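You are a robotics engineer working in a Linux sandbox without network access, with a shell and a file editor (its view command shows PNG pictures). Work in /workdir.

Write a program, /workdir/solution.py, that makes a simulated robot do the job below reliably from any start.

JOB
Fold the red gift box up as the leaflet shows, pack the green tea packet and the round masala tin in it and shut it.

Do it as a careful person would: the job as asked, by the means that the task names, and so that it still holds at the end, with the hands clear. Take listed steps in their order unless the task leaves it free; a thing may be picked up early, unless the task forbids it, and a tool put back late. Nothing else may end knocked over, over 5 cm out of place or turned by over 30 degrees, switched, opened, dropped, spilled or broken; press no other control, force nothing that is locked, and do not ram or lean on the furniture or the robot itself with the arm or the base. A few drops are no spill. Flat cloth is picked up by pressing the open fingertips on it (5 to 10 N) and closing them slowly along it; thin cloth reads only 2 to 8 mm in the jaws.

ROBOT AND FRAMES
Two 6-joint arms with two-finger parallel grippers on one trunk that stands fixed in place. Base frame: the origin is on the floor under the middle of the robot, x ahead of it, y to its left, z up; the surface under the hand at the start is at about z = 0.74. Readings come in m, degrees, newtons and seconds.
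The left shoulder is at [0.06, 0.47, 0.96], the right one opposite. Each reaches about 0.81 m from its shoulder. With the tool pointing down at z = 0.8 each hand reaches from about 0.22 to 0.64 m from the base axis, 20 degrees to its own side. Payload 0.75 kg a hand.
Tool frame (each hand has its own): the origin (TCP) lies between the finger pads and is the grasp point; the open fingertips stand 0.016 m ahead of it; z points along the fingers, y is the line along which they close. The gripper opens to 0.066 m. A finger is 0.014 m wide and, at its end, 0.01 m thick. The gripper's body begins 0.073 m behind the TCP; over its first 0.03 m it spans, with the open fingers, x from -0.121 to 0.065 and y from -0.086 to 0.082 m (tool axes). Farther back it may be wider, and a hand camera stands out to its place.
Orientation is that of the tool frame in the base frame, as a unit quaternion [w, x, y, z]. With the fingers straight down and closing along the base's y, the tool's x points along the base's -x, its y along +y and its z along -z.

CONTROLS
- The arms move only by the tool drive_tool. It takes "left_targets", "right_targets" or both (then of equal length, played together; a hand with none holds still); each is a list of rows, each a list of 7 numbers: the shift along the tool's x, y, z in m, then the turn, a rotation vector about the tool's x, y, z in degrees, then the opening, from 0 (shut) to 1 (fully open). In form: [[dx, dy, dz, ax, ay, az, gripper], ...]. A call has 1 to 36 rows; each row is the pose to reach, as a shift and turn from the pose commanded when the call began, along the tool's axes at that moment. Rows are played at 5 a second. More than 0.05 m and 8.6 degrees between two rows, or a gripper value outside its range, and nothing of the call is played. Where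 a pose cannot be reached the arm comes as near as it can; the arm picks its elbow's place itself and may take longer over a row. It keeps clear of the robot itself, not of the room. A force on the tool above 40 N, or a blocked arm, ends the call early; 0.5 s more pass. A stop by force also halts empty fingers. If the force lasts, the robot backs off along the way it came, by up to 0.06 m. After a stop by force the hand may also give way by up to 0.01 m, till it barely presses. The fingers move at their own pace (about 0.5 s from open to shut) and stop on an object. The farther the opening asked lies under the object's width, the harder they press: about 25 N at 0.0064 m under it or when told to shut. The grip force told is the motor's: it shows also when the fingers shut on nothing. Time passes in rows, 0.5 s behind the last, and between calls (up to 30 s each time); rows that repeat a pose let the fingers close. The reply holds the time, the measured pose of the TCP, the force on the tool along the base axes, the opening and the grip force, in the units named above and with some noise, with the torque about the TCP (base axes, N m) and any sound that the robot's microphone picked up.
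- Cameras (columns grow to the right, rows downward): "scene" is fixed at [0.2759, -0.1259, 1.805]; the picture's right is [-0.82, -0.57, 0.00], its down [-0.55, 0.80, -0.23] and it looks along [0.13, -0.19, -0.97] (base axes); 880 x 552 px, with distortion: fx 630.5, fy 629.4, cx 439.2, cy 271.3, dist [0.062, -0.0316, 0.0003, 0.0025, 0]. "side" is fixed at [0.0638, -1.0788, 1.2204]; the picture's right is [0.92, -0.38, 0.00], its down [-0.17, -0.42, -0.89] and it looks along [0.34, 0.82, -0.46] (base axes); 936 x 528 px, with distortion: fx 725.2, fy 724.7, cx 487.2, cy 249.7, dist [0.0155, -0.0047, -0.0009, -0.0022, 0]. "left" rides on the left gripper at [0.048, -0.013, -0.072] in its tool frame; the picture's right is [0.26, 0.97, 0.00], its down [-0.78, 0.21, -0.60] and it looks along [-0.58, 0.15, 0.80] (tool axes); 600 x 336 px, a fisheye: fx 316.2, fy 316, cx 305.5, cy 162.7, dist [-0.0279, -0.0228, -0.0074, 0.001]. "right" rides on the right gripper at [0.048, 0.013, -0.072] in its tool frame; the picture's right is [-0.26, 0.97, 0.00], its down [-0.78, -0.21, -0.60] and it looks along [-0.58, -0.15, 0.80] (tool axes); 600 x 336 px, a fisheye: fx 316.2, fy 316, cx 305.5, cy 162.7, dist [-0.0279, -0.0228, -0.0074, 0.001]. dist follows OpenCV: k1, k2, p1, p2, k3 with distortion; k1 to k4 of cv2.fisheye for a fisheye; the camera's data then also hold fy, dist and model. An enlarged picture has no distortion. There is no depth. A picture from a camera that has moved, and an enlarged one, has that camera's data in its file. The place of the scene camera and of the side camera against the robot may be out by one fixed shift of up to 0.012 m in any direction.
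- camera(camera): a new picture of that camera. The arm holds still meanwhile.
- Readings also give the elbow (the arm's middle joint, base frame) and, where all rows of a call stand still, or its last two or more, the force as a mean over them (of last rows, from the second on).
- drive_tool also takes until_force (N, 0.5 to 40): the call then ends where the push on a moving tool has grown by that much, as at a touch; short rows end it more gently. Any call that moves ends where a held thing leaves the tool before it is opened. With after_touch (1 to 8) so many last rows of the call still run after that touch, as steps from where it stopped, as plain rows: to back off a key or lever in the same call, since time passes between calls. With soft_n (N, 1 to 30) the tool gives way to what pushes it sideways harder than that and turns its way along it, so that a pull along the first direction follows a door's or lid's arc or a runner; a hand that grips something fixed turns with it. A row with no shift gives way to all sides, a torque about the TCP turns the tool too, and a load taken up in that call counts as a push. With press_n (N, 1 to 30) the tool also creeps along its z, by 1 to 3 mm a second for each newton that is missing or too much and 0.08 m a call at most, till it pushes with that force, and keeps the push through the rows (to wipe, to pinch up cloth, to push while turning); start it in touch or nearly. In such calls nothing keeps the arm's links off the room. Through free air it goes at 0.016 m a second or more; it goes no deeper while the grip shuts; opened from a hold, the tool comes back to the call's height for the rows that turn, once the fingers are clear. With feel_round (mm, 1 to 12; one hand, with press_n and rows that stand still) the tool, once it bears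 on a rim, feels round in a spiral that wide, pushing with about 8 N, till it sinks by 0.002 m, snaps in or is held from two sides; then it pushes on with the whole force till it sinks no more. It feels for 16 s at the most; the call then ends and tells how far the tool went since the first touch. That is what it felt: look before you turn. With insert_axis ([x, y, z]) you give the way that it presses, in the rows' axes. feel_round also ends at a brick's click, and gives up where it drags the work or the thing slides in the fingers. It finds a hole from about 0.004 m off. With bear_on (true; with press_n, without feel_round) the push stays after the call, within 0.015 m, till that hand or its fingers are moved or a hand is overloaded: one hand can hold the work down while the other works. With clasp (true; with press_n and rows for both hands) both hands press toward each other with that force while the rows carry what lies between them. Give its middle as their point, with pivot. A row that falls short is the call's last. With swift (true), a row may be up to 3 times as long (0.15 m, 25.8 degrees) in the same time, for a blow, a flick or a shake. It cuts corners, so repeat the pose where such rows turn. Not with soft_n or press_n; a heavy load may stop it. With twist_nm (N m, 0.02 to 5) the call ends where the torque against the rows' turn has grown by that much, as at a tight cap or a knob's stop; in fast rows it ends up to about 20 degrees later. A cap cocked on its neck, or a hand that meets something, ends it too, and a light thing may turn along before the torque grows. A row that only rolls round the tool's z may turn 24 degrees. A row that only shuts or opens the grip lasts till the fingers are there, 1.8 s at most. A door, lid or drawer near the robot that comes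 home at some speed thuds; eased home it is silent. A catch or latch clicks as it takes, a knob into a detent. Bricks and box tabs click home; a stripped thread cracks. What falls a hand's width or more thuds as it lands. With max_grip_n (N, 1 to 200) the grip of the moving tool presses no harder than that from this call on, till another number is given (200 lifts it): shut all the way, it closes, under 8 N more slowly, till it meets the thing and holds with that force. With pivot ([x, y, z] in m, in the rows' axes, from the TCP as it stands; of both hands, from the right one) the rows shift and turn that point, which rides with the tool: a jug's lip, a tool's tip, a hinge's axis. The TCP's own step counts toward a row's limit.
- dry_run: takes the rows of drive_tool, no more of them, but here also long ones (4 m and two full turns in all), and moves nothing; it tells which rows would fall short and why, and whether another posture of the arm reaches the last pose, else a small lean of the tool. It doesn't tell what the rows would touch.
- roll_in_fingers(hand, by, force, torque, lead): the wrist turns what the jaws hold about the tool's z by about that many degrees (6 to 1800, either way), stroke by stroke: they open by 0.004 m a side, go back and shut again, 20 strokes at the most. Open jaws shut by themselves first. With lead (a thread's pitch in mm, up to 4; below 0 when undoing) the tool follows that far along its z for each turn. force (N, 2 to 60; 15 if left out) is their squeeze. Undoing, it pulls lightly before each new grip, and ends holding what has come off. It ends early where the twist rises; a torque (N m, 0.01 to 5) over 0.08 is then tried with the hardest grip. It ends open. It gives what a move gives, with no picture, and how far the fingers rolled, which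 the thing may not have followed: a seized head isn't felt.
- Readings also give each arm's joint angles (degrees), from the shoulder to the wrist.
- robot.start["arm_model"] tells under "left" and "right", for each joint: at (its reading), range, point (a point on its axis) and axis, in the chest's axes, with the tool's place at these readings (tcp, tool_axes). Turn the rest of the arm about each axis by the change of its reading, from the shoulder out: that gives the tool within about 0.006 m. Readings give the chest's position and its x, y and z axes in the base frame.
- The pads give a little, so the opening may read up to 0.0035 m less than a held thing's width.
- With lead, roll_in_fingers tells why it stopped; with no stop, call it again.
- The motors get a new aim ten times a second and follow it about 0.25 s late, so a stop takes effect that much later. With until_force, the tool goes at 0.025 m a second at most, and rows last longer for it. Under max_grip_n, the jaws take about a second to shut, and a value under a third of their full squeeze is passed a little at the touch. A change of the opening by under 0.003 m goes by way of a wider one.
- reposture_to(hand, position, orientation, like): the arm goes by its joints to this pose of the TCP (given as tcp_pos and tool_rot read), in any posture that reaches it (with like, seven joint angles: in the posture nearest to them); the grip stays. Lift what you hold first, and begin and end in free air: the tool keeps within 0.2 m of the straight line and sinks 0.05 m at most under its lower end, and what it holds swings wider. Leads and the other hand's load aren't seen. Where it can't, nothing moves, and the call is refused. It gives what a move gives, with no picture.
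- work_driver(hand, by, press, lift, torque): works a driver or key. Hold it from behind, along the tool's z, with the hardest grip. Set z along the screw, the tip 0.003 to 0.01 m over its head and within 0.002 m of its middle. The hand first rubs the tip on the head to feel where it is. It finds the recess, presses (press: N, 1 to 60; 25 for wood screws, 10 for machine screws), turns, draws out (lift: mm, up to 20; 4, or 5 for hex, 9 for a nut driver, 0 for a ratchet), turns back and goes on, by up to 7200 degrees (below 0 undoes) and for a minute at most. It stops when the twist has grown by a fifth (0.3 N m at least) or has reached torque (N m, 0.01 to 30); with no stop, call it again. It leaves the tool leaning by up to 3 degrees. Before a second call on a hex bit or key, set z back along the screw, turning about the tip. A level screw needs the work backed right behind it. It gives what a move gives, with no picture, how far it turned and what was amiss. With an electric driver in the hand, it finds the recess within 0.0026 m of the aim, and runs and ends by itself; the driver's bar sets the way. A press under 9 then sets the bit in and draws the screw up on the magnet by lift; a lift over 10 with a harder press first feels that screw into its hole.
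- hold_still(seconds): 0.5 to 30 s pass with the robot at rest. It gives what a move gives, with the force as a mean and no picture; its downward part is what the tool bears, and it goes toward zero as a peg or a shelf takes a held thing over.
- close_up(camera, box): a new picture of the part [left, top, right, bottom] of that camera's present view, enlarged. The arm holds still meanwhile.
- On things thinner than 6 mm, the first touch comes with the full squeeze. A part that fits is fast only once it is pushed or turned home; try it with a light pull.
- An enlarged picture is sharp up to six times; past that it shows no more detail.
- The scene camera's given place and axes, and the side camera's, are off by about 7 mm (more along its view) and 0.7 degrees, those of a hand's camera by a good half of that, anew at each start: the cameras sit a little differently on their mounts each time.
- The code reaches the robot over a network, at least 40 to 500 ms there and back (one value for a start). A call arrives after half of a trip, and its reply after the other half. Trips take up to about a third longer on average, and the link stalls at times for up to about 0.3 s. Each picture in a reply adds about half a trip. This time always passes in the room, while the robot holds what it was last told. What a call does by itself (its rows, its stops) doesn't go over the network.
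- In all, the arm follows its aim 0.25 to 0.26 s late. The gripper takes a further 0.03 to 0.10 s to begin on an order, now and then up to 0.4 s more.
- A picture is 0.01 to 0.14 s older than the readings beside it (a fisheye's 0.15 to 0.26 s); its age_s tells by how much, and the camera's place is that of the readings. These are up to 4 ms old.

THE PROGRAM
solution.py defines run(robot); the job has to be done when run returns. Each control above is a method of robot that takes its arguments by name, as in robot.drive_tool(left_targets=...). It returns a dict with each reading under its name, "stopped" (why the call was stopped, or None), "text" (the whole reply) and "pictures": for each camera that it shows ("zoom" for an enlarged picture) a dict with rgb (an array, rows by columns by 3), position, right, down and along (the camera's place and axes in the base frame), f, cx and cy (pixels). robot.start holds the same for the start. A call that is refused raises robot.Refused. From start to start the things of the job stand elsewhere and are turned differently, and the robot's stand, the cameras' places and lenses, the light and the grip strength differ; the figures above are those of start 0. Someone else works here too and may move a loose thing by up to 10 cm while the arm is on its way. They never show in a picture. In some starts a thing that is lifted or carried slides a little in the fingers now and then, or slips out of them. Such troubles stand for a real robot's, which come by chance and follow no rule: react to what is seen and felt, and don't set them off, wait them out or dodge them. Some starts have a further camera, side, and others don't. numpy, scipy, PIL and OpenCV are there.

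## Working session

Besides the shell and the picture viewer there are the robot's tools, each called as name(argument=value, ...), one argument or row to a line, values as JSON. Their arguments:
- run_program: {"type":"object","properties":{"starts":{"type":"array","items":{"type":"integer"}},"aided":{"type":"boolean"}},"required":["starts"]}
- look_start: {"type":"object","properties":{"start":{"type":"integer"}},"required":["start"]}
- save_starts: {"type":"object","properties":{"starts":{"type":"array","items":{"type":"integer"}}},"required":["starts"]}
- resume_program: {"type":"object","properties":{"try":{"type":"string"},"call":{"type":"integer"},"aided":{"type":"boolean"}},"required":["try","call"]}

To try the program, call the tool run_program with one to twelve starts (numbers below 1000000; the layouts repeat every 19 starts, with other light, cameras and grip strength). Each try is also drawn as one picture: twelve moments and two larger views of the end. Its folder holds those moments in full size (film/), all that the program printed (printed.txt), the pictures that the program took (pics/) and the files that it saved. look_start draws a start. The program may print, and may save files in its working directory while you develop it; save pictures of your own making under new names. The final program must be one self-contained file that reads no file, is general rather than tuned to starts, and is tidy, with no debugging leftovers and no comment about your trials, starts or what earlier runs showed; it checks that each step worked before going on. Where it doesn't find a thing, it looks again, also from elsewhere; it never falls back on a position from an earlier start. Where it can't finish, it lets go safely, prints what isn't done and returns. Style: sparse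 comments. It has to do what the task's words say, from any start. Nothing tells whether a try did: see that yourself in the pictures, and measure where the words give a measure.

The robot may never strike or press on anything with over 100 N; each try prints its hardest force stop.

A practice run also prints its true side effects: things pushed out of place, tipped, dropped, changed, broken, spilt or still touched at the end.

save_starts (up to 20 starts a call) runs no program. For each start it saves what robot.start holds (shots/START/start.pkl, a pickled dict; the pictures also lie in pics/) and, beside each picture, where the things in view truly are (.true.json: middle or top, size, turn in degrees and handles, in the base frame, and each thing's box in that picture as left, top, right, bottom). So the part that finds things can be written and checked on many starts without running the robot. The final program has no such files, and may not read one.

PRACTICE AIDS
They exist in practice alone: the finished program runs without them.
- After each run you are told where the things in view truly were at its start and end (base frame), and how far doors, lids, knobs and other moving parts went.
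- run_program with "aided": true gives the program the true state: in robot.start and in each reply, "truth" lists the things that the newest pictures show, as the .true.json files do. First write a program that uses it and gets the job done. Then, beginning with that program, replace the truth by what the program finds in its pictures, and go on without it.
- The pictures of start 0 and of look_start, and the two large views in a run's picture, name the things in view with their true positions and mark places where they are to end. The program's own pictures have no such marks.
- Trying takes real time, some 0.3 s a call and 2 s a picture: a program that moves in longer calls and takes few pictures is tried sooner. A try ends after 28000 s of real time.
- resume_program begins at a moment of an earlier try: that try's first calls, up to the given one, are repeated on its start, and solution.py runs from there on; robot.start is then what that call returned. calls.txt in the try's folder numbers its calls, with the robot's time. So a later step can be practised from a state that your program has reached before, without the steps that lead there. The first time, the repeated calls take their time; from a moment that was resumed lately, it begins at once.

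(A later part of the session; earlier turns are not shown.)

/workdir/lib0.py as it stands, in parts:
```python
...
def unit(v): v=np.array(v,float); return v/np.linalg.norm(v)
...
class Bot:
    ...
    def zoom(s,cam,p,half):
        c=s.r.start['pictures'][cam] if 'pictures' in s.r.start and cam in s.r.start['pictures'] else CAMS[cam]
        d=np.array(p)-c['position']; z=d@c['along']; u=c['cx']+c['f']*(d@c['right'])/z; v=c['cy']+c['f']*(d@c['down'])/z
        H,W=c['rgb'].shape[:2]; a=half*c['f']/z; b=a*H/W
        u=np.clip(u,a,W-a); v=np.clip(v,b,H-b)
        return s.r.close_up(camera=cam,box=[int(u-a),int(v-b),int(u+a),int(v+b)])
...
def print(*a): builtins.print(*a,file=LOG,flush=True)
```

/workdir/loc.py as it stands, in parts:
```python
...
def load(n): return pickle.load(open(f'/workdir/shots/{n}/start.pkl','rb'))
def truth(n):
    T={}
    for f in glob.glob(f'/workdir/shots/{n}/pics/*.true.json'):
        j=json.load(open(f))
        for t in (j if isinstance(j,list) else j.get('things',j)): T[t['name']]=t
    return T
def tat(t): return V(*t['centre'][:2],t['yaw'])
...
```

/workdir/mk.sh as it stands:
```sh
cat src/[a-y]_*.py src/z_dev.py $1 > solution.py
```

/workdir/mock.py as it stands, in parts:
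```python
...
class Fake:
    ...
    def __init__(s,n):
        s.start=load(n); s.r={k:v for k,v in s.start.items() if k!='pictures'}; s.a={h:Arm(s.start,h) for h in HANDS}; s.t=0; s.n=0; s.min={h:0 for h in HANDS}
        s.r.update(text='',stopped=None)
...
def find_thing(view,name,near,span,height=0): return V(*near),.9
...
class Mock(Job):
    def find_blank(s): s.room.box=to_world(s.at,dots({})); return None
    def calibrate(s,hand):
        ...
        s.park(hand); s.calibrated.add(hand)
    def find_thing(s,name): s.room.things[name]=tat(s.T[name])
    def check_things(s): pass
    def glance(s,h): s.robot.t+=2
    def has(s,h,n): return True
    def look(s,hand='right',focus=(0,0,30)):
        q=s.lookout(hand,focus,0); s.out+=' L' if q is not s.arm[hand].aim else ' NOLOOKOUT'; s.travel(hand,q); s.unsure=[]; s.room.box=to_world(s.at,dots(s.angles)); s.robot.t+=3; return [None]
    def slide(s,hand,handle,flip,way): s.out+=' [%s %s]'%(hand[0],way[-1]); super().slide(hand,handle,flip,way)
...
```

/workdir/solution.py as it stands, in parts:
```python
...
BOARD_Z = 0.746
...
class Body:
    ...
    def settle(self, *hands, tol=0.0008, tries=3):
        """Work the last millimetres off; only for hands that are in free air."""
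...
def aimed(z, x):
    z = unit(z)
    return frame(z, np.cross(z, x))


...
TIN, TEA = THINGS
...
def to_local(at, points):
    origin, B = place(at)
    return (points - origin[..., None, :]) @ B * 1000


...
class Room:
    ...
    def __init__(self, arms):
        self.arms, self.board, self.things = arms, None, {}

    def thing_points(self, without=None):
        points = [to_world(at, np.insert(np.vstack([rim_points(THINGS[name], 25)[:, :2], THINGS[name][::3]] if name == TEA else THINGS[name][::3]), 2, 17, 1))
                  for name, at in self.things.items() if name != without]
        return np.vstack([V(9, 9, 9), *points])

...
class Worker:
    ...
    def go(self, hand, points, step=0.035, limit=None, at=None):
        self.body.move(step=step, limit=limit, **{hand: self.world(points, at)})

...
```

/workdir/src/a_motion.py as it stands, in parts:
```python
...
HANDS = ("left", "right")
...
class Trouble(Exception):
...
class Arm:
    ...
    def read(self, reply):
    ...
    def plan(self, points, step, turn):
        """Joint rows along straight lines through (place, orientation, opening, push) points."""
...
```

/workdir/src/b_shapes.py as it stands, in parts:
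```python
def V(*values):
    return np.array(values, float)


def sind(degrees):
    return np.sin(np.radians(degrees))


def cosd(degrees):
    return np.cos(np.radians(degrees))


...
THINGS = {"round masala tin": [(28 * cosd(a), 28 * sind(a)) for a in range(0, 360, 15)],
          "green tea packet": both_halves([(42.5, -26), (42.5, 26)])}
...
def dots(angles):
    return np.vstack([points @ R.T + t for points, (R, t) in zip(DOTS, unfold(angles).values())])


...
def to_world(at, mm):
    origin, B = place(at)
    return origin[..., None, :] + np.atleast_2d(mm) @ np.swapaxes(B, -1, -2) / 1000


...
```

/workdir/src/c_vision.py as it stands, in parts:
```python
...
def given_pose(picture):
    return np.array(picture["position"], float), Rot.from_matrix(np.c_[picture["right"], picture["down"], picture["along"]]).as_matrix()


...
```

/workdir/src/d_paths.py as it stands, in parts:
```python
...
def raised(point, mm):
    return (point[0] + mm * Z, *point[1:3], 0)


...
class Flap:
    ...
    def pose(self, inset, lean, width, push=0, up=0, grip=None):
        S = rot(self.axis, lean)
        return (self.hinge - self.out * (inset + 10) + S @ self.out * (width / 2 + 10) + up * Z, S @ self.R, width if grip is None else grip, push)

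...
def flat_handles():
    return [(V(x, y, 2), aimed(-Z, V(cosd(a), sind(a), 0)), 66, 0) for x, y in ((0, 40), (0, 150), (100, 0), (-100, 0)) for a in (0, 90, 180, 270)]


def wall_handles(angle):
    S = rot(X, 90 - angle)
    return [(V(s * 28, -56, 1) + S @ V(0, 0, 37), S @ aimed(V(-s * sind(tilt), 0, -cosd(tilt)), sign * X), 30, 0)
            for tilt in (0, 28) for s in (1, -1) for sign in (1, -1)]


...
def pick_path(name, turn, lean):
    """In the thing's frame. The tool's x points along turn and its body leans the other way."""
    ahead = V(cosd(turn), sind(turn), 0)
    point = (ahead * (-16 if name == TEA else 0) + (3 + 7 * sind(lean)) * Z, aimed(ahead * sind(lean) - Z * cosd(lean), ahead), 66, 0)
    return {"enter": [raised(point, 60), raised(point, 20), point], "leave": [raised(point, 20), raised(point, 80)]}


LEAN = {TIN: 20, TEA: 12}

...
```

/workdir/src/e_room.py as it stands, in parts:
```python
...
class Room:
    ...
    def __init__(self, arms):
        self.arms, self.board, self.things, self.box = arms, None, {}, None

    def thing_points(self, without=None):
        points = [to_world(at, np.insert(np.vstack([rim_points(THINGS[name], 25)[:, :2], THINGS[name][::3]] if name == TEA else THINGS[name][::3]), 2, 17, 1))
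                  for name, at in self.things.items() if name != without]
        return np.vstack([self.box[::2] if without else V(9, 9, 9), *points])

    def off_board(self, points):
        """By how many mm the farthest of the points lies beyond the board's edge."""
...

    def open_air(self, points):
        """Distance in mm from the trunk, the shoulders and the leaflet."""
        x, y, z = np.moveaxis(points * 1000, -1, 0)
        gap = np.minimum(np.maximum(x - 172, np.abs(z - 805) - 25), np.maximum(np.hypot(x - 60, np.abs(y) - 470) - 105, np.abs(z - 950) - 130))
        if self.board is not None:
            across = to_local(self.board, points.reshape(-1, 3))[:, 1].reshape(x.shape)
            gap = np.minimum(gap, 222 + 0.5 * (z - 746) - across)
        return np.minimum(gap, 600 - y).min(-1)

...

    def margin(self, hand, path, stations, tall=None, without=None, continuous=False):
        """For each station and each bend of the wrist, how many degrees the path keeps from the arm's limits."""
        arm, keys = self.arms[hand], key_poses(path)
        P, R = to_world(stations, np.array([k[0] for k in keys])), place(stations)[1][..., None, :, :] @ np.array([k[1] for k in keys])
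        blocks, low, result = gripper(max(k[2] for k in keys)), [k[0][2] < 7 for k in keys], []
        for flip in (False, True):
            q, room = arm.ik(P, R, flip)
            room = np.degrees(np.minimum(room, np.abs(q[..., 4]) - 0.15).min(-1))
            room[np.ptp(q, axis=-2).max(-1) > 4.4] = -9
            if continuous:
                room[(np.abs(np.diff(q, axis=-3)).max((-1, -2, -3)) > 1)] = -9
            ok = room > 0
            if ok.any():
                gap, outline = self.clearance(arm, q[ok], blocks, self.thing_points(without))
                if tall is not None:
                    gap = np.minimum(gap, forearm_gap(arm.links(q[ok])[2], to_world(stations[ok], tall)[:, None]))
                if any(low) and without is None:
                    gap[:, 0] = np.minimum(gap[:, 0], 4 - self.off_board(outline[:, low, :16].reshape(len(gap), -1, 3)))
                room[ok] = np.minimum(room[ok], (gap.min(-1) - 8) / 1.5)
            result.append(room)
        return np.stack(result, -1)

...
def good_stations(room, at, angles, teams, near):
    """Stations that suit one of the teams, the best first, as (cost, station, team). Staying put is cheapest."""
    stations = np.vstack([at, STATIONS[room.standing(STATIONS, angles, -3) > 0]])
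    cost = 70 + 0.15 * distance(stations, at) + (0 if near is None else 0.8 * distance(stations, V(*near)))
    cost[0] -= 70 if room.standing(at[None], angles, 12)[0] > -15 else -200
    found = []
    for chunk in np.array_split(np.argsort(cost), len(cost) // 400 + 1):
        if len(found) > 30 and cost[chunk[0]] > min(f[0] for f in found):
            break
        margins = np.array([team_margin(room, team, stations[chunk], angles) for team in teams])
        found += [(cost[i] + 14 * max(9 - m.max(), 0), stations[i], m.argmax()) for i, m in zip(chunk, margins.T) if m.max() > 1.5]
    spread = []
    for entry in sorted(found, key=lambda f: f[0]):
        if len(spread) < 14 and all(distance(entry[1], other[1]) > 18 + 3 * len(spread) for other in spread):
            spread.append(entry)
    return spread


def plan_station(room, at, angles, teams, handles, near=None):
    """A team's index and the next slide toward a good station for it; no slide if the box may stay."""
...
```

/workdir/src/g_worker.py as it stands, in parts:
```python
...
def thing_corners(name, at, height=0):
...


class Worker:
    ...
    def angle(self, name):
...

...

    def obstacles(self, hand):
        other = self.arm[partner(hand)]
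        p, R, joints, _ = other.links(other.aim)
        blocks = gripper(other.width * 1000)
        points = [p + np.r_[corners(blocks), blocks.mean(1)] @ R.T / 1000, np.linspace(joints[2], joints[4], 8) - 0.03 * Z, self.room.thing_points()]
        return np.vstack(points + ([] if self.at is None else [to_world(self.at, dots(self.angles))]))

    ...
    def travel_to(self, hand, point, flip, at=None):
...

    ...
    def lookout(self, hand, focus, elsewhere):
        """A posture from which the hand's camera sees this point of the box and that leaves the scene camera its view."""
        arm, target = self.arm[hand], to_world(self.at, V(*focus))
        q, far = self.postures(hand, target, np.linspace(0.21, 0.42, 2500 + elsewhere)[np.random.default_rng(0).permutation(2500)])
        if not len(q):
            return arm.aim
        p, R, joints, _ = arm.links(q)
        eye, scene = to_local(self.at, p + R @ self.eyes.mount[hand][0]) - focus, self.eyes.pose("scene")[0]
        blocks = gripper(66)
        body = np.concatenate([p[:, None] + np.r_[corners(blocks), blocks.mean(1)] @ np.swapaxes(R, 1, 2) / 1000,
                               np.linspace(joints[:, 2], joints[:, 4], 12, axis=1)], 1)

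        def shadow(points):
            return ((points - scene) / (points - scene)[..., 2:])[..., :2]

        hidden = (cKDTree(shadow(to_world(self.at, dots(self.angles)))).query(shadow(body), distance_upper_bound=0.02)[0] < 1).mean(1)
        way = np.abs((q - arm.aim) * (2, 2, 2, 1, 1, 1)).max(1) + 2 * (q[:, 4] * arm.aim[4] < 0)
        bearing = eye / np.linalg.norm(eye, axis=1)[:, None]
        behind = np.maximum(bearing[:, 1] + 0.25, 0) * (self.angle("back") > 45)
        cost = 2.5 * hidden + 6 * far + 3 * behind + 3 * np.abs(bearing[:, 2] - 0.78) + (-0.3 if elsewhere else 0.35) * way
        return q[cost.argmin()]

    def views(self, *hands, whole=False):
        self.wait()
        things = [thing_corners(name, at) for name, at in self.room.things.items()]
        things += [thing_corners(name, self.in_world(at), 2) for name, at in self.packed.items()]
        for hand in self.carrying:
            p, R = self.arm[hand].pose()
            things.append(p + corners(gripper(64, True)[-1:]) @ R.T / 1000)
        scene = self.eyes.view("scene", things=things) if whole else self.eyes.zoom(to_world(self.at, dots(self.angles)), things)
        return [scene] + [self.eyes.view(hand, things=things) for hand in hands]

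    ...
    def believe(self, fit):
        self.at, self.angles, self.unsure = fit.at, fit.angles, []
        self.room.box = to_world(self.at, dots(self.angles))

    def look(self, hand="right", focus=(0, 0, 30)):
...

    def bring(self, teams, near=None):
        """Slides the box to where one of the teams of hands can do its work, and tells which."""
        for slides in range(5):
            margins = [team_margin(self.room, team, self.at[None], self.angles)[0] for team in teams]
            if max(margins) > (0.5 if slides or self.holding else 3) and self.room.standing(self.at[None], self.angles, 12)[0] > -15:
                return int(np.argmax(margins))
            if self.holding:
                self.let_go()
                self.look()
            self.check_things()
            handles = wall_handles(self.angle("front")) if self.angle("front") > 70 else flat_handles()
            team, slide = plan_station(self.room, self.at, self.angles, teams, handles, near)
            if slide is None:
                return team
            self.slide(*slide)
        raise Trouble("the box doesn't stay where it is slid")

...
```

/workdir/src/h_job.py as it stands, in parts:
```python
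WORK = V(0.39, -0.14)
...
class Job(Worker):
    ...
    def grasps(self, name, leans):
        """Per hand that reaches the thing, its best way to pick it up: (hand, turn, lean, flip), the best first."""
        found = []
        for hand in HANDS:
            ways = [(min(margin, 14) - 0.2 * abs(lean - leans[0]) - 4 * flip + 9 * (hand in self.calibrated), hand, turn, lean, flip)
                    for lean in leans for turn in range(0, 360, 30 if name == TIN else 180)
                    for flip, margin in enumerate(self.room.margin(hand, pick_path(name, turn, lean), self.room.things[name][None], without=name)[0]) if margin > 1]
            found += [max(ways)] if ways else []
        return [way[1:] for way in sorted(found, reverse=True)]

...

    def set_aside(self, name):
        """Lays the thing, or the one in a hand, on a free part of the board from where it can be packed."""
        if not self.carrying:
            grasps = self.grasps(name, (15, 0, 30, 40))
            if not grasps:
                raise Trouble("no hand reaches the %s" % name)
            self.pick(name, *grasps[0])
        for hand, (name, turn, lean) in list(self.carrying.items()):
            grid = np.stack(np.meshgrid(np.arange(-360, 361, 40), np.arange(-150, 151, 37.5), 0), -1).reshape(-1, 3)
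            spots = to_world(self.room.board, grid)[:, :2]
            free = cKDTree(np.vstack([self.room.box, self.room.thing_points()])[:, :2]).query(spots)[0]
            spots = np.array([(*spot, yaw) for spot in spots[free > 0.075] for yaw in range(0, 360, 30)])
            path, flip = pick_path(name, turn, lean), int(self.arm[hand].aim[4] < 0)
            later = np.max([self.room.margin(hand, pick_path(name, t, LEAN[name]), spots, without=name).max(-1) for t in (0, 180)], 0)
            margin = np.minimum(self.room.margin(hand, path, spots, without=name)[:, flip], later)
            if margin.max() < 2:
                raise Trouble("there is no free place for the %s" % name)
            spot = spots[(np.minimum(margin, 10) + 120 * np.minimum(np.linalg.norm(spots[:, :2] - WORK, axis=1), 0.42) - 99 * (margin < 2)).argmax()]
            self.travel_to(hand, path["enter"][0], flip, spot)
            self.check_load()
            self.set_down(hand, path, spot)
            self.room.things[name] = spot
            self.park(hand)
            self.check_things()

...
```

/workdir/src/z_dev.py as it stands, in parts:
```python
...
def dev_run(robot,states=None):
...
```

```bash
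cd /workdir; python3 - <<'EOF'
exec(open('loc.py').read())
for n,uv in ((13,(471,90.5)),(10,(517,457*0+(457-440)*880/700))):
    c=load(n)['pictures']['scene']; eye,R=given_pose(c); d=R@V((uv[0]-c['cx'])/c['f'],(uv[1]-c['cy'])/c['f'],1); print(eye+d*(0.833-eye[2])/d[2])
def sub(f,a,b):
    s=open('src/'+f).read(); assert s.count(a)>=1,(f,a); open('src/'+f,'w').write(s.replace(a,b))
sub('e_room.py','''        return np.vstack([self.box[::2] if without else V(9, 9, 9), *points])''','''        return np.vstack([V(9, 9, 9), *points])''')
sub('e_room.py','self.arms, self.board, self.things, self.box = arms, None, {}, None','self.arms, self.board, self.things = arms, None, {}')
sub('e_room.py','tall=None, without=None, continuous=False):','tall=None, points=None, continuous=False):')
sub('e_room.py','blocks, self.thing_points(without))','blocks, self.thing_points() if points is None else points)')
sub('e_room.py','if any(low) and without is None:','if any(low) and points is None:')
sub('e_room.py','np.maximum(x - 172, np.abs(z - 805) - 25)','np.max([x - 172, np.abs(y) - 630, np.abs(z - 805) - 25], 0)')
sub('g_worker.py','''        self.room.box = to_world(self.at, dots(self.angles))
''','')
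sub('g_worker.py','''    def obstacles(self, hand):''','''    def box_points(self):
        return to_world(self.at, dots(self.angles))

    def obstacles(self, hand):''')
sub('g_worker.py','to_world(self.at, dots(self.angles))])','self.box_points()])')
sub('g_worker.py','shadow(to_world(self.at, dots(self.angles)))','shadow(self.box_points())')
sub('g_worker.py','zoom(to_world(self.at, dots(self.angles)), things)','zoom(self.box_points(), things)')
sub('g_worker.py','self.room.box','self.box_points()')
sub('g_worker.py','''            self.check_things()
            handles = wall_handles(self.angle("front")) if self.angle("front") > 70 else flat_handles()
            team, slide = plan_station(self.room, self.at, self.angles, teams, handles, near)
            if slide is None:
                return team
            self.slide(*slide)
        raise''','''            team, slide = self.plan(teams, near)
            if slide is None:
                return team
            self.slide(*slide)
        raise''')
sub('g_worker.py','''    def bring(self, teams''','''    def plan(self, teams, near):
        self.check_things()
        handles = wall_handles(self.angle("front")) if self.angle("front") > 70 else flat_handles()
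        return plan_station(self.room, self.at, self.angles, teams, handles, near)

    def bring(self, teams''')
sub('h_job.py','''        found = []
        for hand in HANDS:
            ways''','''        found, points = [], np.vstack([self.box_points()[::2], self.room.thing_points(name)])
        for hand in HANDS:
            ways''')
sub('h_job.py','[None], without=name)[0])','[None], points=points)[0])')
sub('h_job.py','''                raise Trouble("no hand reaches the %s" % name)
''','''                away = unit((self.at - self.room.things[name]) * (1, 1, 0))
                slide = self.plan([[]], self.at + 0.15 * away)[1]
                if slide is None:
                    raise Trouble("no hand reaches the %s" % name)
                return self.slide(*slide)
''')
s=open('src/h_job.py').read()
a=s.index('            grid = np.stack(np.meshgrid(np.arange(-360'); b=s.index('            if margin.max() < 2:')
s=s[:a]+'''            grid = np.stack(np.meshgrid(np.arange(-375, 376, 30), np.arange(-165, 166, 33), 0), -1).reshape(-1, 3)
            spots, points = to_world(self.room.board, grid)[:, :2], np.vstack([self.box_points()[::3], self.room.thing_points()])
            free = cKDTree(points[:, :2]).query(spots)[0]
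            spots = np.array([(*spot, yaw) for spot in spots[free > 0.072] for yaw in range(0, 360, 30)])
            path, flip = pick_path(name, turn, lean), int(self.arm[hand].aim[4] < 0)
            margin = self.room.margin(hand, path, spots, points=points)[:, flip]
            box_at_work = [(*(WORK + 0.13 * V(cosd(a), sind(a))), z) for a in range(0, 360, 30) for z in (0.8, 0.89, 0.97)]
            points = np.vstack([box_at_work, self.room.thing_points()])
            later = np.max([self.room.margin(hand, pick_path(name, t, LEAN[name]), spots, points=points).max(-1) for t in (0, 180)], 0)
            margin = np.minimum(margin, later)
'''+s[b:]
open('src/h_job.py','w').write(s)
EOF
sed -i 's/s.room.box=to_world(s.at,dots({})); //; s/s.room.box=to_world(s.at,dots(s.angles)); //' mock.py
export OMP_NUM_THREADS=1; (timeout 570 python3 mock.py -v 13 10 > v/a.txt 2>&1 & timeout 570 python3 mock.py -v 0 > v/b.txt 2>&1; wait); cat v/a.txt v/b.txt | grep -v "cpu [0-9]*  \(L \)*L$" | cut -c1-250
```

```text
[ 0.232 -0.643  0.833]
[ 0.155 -0.637  0.833]
LAYOUT 13
   get_ready right sim 76 cpu 6  15 views
   clear_place sim 81 cpu 11  pick('right', 300, 15, 0) down[ 0.02 -0.692 120. ] pick('right', 180, 15, 0) down[ 0.194 -0.612 0. ]
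   get_ready left sim 47 cpu 2  11 views
   raise_back sim 124 cpu 5  [r [ 0.36 -0.2 247.5 ]] L L L L
   crease_side 1 sim 56 cpu 6  [r [ 0.405 -0.14 247.5 ]] L L
   crease_side -1 sim 72 cpu 4  [r [ 0.39 -0.16 75. ]] L L
   roll_side 1 sim 138 cpu 11  L [r [ 0.42 -0.16 -45. ]] L L L
   pack round masala tin sim 83 cpu 9  [r [ 0.42 -0.18 -37.5 ]] L pick('right', 330, 20, 0) downNone L
   pack green tea packet sim 41 cpu 2  pick('right', 180, 12, 0) downNone L
   fold_wing 1 sim 86 cpu 6  [r [ 0.405 -0.18 -82.5 ]] L L
  total sim 1300 calls 387 cpu 81
LAYOUT 10
   get_ready right sim 72 cpu 6  15 views
   clear_place sim 39 cpu 2  pick('right', 90, 40, 0) down[ 0.239 -0.476 120. ]
   get_ready left sim 55 cpu 3  11 views
   raise_back sim 119 cpu 6  [r [ 0.3 -0.14 -97.5 ]] L L L L
   crease_side 1 sim 60 cpu 6  [r [ 0.405 -0.1 -112.5 ]] L L
   crease_side -1 sim 68 cpu 4  [r [ 0.39 -0.14 -285. ]] L L
   roll_side 1 sim 142 cpu 12  L [r [ 0.375 -0.1 -397.5 ]] L L L
   pack round masala tin sim 76 cpu 6  [r [ 0.39 -0.12 -390. ]] L pick('right', 90, 20, 0) downNone L
   pack green tea packet sim 38 cpu 6  [r [ 0.3 -0.24 -390. ]] L
 TROUBLE no hand reaches the green tea packet ['pack', 'set_aside'] L
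 TROUBLE no hand reaches the green tea packet ['pack', 'set_aside'] L
 TROUBLE no hand reaches the green tea packet ['pack', 'set_aside']
Stopped: no hand reaches the green tea packet. Not done: packing the tea, the left wing, the right wing, the tuck flap, shutting the lid.
  total sim 1029 calls 306 cpu 68
LAYOUT 0
   get_ready right sim 83 cpu 4  15 views
   clear_place sim 79 cpu 11  pick('right', 330, 15, 0) down[ 0.068 -0.69 90. ] pick('right', 0, 15, 0) down[ 0.178 -0.674 90. ]
   get_ready left sim 50 cpu 3  11 views
   raise_back sim 125 cpu 6  [r [ 0.36 -0.2 247.5 ]] L L L L
   crease_side 1 sim 59 cpu 7  [r [ 0.405 -0.14 247.5 ]] L L
   crease_side -1 sim 72 cpu 4  [r [ 0.39 -0.16 75. ]] L L
   roll_side 1 sim 142 cpu 13  L [r [ 0.42 -0.16 -45. ]] L L L
   pack round masala tin sim 79 cpu 8  [r [ 0.42 -0.18 -37.5 ]] L pick('right', 330, 20, 0) downNone L
   pack green tea packet sim 39 cpu 3  pick('right', 0, 12, 0) downNone L
   fold_wing 1 sim 84 cpu 5  [r [ 0.405 -0.18 -82.5 ]] L L
  total sim 1296 calls 379 cpu 81
```

```bash
cd /workdir; python3 - <<'EOF'
exec(open('loc.py').read())
for n in range(19):
    T={**truth(n+19),**truth(n)}; s=''
    for k in THINGS:
        a=tat(T[k]); d=a[:2]-(.06,.47); s+=' %s %s r=%.3f rel=%.0f'%(k[6:9],a,np.linalg.norm(d),(a[2]-np.degrees(np.arctan2(d[1],d[0]))+90)%180-90)
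    print(n,re.sub(' +',' ',s))
EOF
```

```text
0  mas [ 0.395 -0.048 16. ] r=0.617 rel=73 tea [ 0.541 -0.13 113. ] r=0.769 rel=-16
1  mas [ 0.544 0.171 52. ] r=0.569 rel=84 tea [ 0.342 0.217 -12. ] r=0.379 rel=30
2  mas [ 0.373 0.263 -116. ] r=0.375 rel=-83 tea [ 0.382 0.158 99. ] r=0.448 rel=-37
3  mas [ 0.309 0.208 61. ] r=0.361 rel=-73 tea [ 0.422 0.133 -43. ] r=0.495 rel=-0
4  mas [ 0.539 0.296 106. ] r=0.510 rel=-54 tea [ 0.298 0.289 -87. ] r=0.299 rel=-50
5  mas [ 0.381 0.235 -171. ] r=0.398 rel=45 tea [ 0.484 0.201 13. ] r=0.502 rel=45
6  mas [ 0.31 0.322 73. ] r=0.291 rel=-76 tea [ 0.438 0.198 -87. ] r=0.466 rel=-51
7  mas [ 0.416 0.219 25. ] r=0.436 rel=60 tea [ 0.297 0.306 -74. ] r=0.288 rel=-39
8  mas [ 0.467 0.152 158. ] r=0.517 rel=16 tea [ 0.38 0.274 69. ] r=0.375 rel=-80
9  mas [ 0.279 0.3 -100. ] r=0.277 rel=-62 tea [ 0.486 0.255 -151. ] r=0.477 rel=56
10  mas [ 0.47 0.064 -68. ] r=0.577 rel=-23 tea [ 0.579 0.129 48. ] r=0.621 rel=81
11  mas [ 0.287 0.202 -25. ] r=0.351 rel=25 tea [ 0.442 0.135 155. ] r=0.508 rel=16
12  mas [ 0.279 0.193 -99. ] r=0.353 rel=-47 tea [ 0.475 0.213 -149. ] r=0.488 rel=63
13  mas [ 0.407 -0.055 90. ] r=0.629 rel=-33 tea [ 0.522 -0.112 139. ] r=0.743 rel=11
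14  mas [ 0.321 0.224 -46. ] r=0.359 rel=-3 tea [ 0.533 0.209 -119. ] r=0.540 rel=90
15  mas [ 0.31 0.088 177. ] r=0.457 rel=54 tea [ 0.392 0.211 59. ] r=0.421 rel=-83
16  mas [ 0.346 0.259 31. ] r=0.355 rel=67 tea [ 0.448 0.246 20. ] r=0.448 rel=50
17  mas [ 0.313 0.237 -161. ] r=0.344 rel=62 tea [ 0.513 0.208 26. ] r=0.523 rel=56
18  mas [ 0.542 0.13 -76. ] r=0.590 rel=-41 tea [ 0.296 0.219 112. ] r=0.345 rel=-21
```

```bash
cd /workdir; python3 - <<'EOF'
def sub(f,a,b):
    s=open('src/'+f).read(); assert s.count(a)>=1,(f,a); open('src/'+f,'w').write(s.replace(a,b))
sub('e_room.py','np.abs(y) - 630','np.abs(y) - 655')
sub('d_paths.py','''LEAN = {TIN''','''def rake_path(extent, length, lean):
    """In a frame whose x points away from the arm: the fingers go down beyond a thing and draw it nearer."""
    R = aimed(X * sind(lean) - Z * cosd(lean), X)
    start, end, free = ((V(extent + x, 0, 4 + 7 * sind(lean)), R, 24, 0) for x in (28, 12 - length, 26 - length))
    return {"enter": [raised(start, 50), start], "pull": [end], "leave": [free, raised(free, 50)]}


LEAN = {TIN''')
sub('h_job.py','''                away = unit((self.at - self.room.things[name]) * (1, 1, 0))
                slide = self.plan([[]], self.at + 0.15 * away)[1]
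                if slide is None:
                    raise Trouble("no hand reaches the %s" % name)
                return self.slide(*slide)
''','''                return self.get_at(name)
''')
sub('h_job.py','''    def set_aside(self, name):''','''    def get_at(self, name):
        """Rakes a thing in that lies too far out, or else slides the box away from it."""
        at, points = self.room.things[name], np.vstack([self.box_points()[::2], self.room.thing_points(name)])
        hand = min(HANDS, key=lambda hand: np.linalg.norm((at - self.arm[hand].shoulder)[:2]))
        out = (at - self.arm[hand].shoulder)[:2]
        for aside in (0, 20, -20, 40, -40) if np.linalg.norm(out) > 0.57 else ():
            ground = V(*at[:2], np.degrees(np.arctan2(out[1], out[0])) + aside)
            length = np.clip(1000 * (np.linalg.norm(out) - 0.55) / cosd(aside), 35, 110)
            extent, end = to_local(ground, thing_corners(name, at))[:, 0].max(), to_world(ground, -length * X)
            for path in (rake_path(extent, length, lean) for lean in (30, 40, 50)):
                if self.room.off_board(end) < -28 and self.room.margin(hand, path, ground[None], points=points)[0, 0] > 1:
                    self.travel_to(hand, path["enter"][0], False, ground)
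                    self.body.settle(hand, tol=0.0015)
                    self.go(hand, path["enter"] + path["pull"] + path["leave"], 0.008, at=ground)
                    return self.find_thing(name)
        slide = self.plan([[]], self.at + 0.15 * unit((self.at - at) * (1, 1, 0)))[1]
        if slide is None:
            raise Trouble("no hand reaches the %s" % name)
        self.slide(*slide)

    def set_aside(self, name):''')
sub('h_job.py','''            spots = np.array([(*spot, yaw) for spot in spots[free > 0.072] for''','''            sight = np.linspace(np.insert(spots, 2, BOARD_Z, 1), self.eyes.pose("scene")[0], 40, axis=1)[:, 1:]
            spots = np.array([(*spot, yaw) for spot in spots[(free > 0.072) & (self.room.open_air(sight) > 20)] for''')
s=open('mock.py').read()
s=s.replace("    def find_thing(s,name): s.room.things[name]=tat(s.T[name])","    def find_thing(s,name):\n        if name in s.room.things: s.out+=' RAKED'; s.room.things[name]=s.room.things[name]+(-.06,.035,0)\n        else: s.room.things[name]=tat(s.T[name])")
open('mock.py','w').write(s)
EOF
export OMP_NUM_THREADS=1; (timeout 570 python3 mock.py -v 13 10 > v/a.txt 2>&1 & timeout 570 python3 mock.py -v 0 18 > v/b.txt 2>&1; wait); cat v/a.txt v/b.txt | grep "LAYOUT\|clear_pl\|pack\|TROUB\|total\|Err\|Stop" | cut -c1-250
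cat > e51.py <<'EOF'
def run(robot): dev_run(robot)
EOF
sh mk.sh e51.py; python3 -c "exec(open('solution.py').read())"
```

```text
LAYOUT 13
   clear_place sim 85 cpu 10  pick('right', 300, 15, 0) down[ 0.09 -0.762 90. ] pick('right', 180, 15, 0) down[ 0.194 -0.612 0. ]
   pack round masala tin sim 84 cpu 10  [r [ 0.42 -0.18 -37.5 ]] L pick('right', 330, 20, 0) downNone L
   pack green tea packet sim 41 cpu 2  pick('right', 180, 12, 0) downNone L
  total sim 1305 calls 389 cpu 96
LAYOUT 10
   clear_place sim 39 cpu 3  pick('right', 90, 40, 0) down[ 0.239 -0.476 120. ]
   pack round masala tin sim 76 cpu 8  [r [ 0.39 -0.12 -390. ]] L pick('right', 90, 20, 0) downNone L
   pack green tea packet sim 113 cpu 11  RAKED [r [ 0.39 -0.04 -427.5 ]] L pick('left', 180, 12, 0)
 TROUBLE the left hand has no free way ['pack', 'reach', 'travel_to', 'travel', 'route'] L downNone L
  total sim 1336 calls 395 cpu 97
LAYOUT 0
   clear_place sim 77 cpu 10  pick('right', 330, 15, 0) down[ 0.115 -0.737 60. ] pick('right', 0, 15, 0) down[ 0.244 -0.654 210. ]
   pack round masala tin sim 78 cpu 9  [r [ 0.42 -0.18 -37.5 ]] L pick('right', 330, 20, 0) downNone L
   pack green tea packet sim 43 cpu 2  pick('right', 0, 12, 0) downNone L
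  total sim 1297 calls 381 cpu 94
LAYOUT 18
   clear_place sim 0 cpu 0 
   pack round masala tin sim 89 cpu 9  [r [ 0.36 -0.02 -435. ]] L pick('left', 0, 20, 0) downNone L
   pack green tea packet sim 58 cpu 6  pick('left', 180, 12, 0) downNone L
  total sim 1254 calls 359 cpu 82
```

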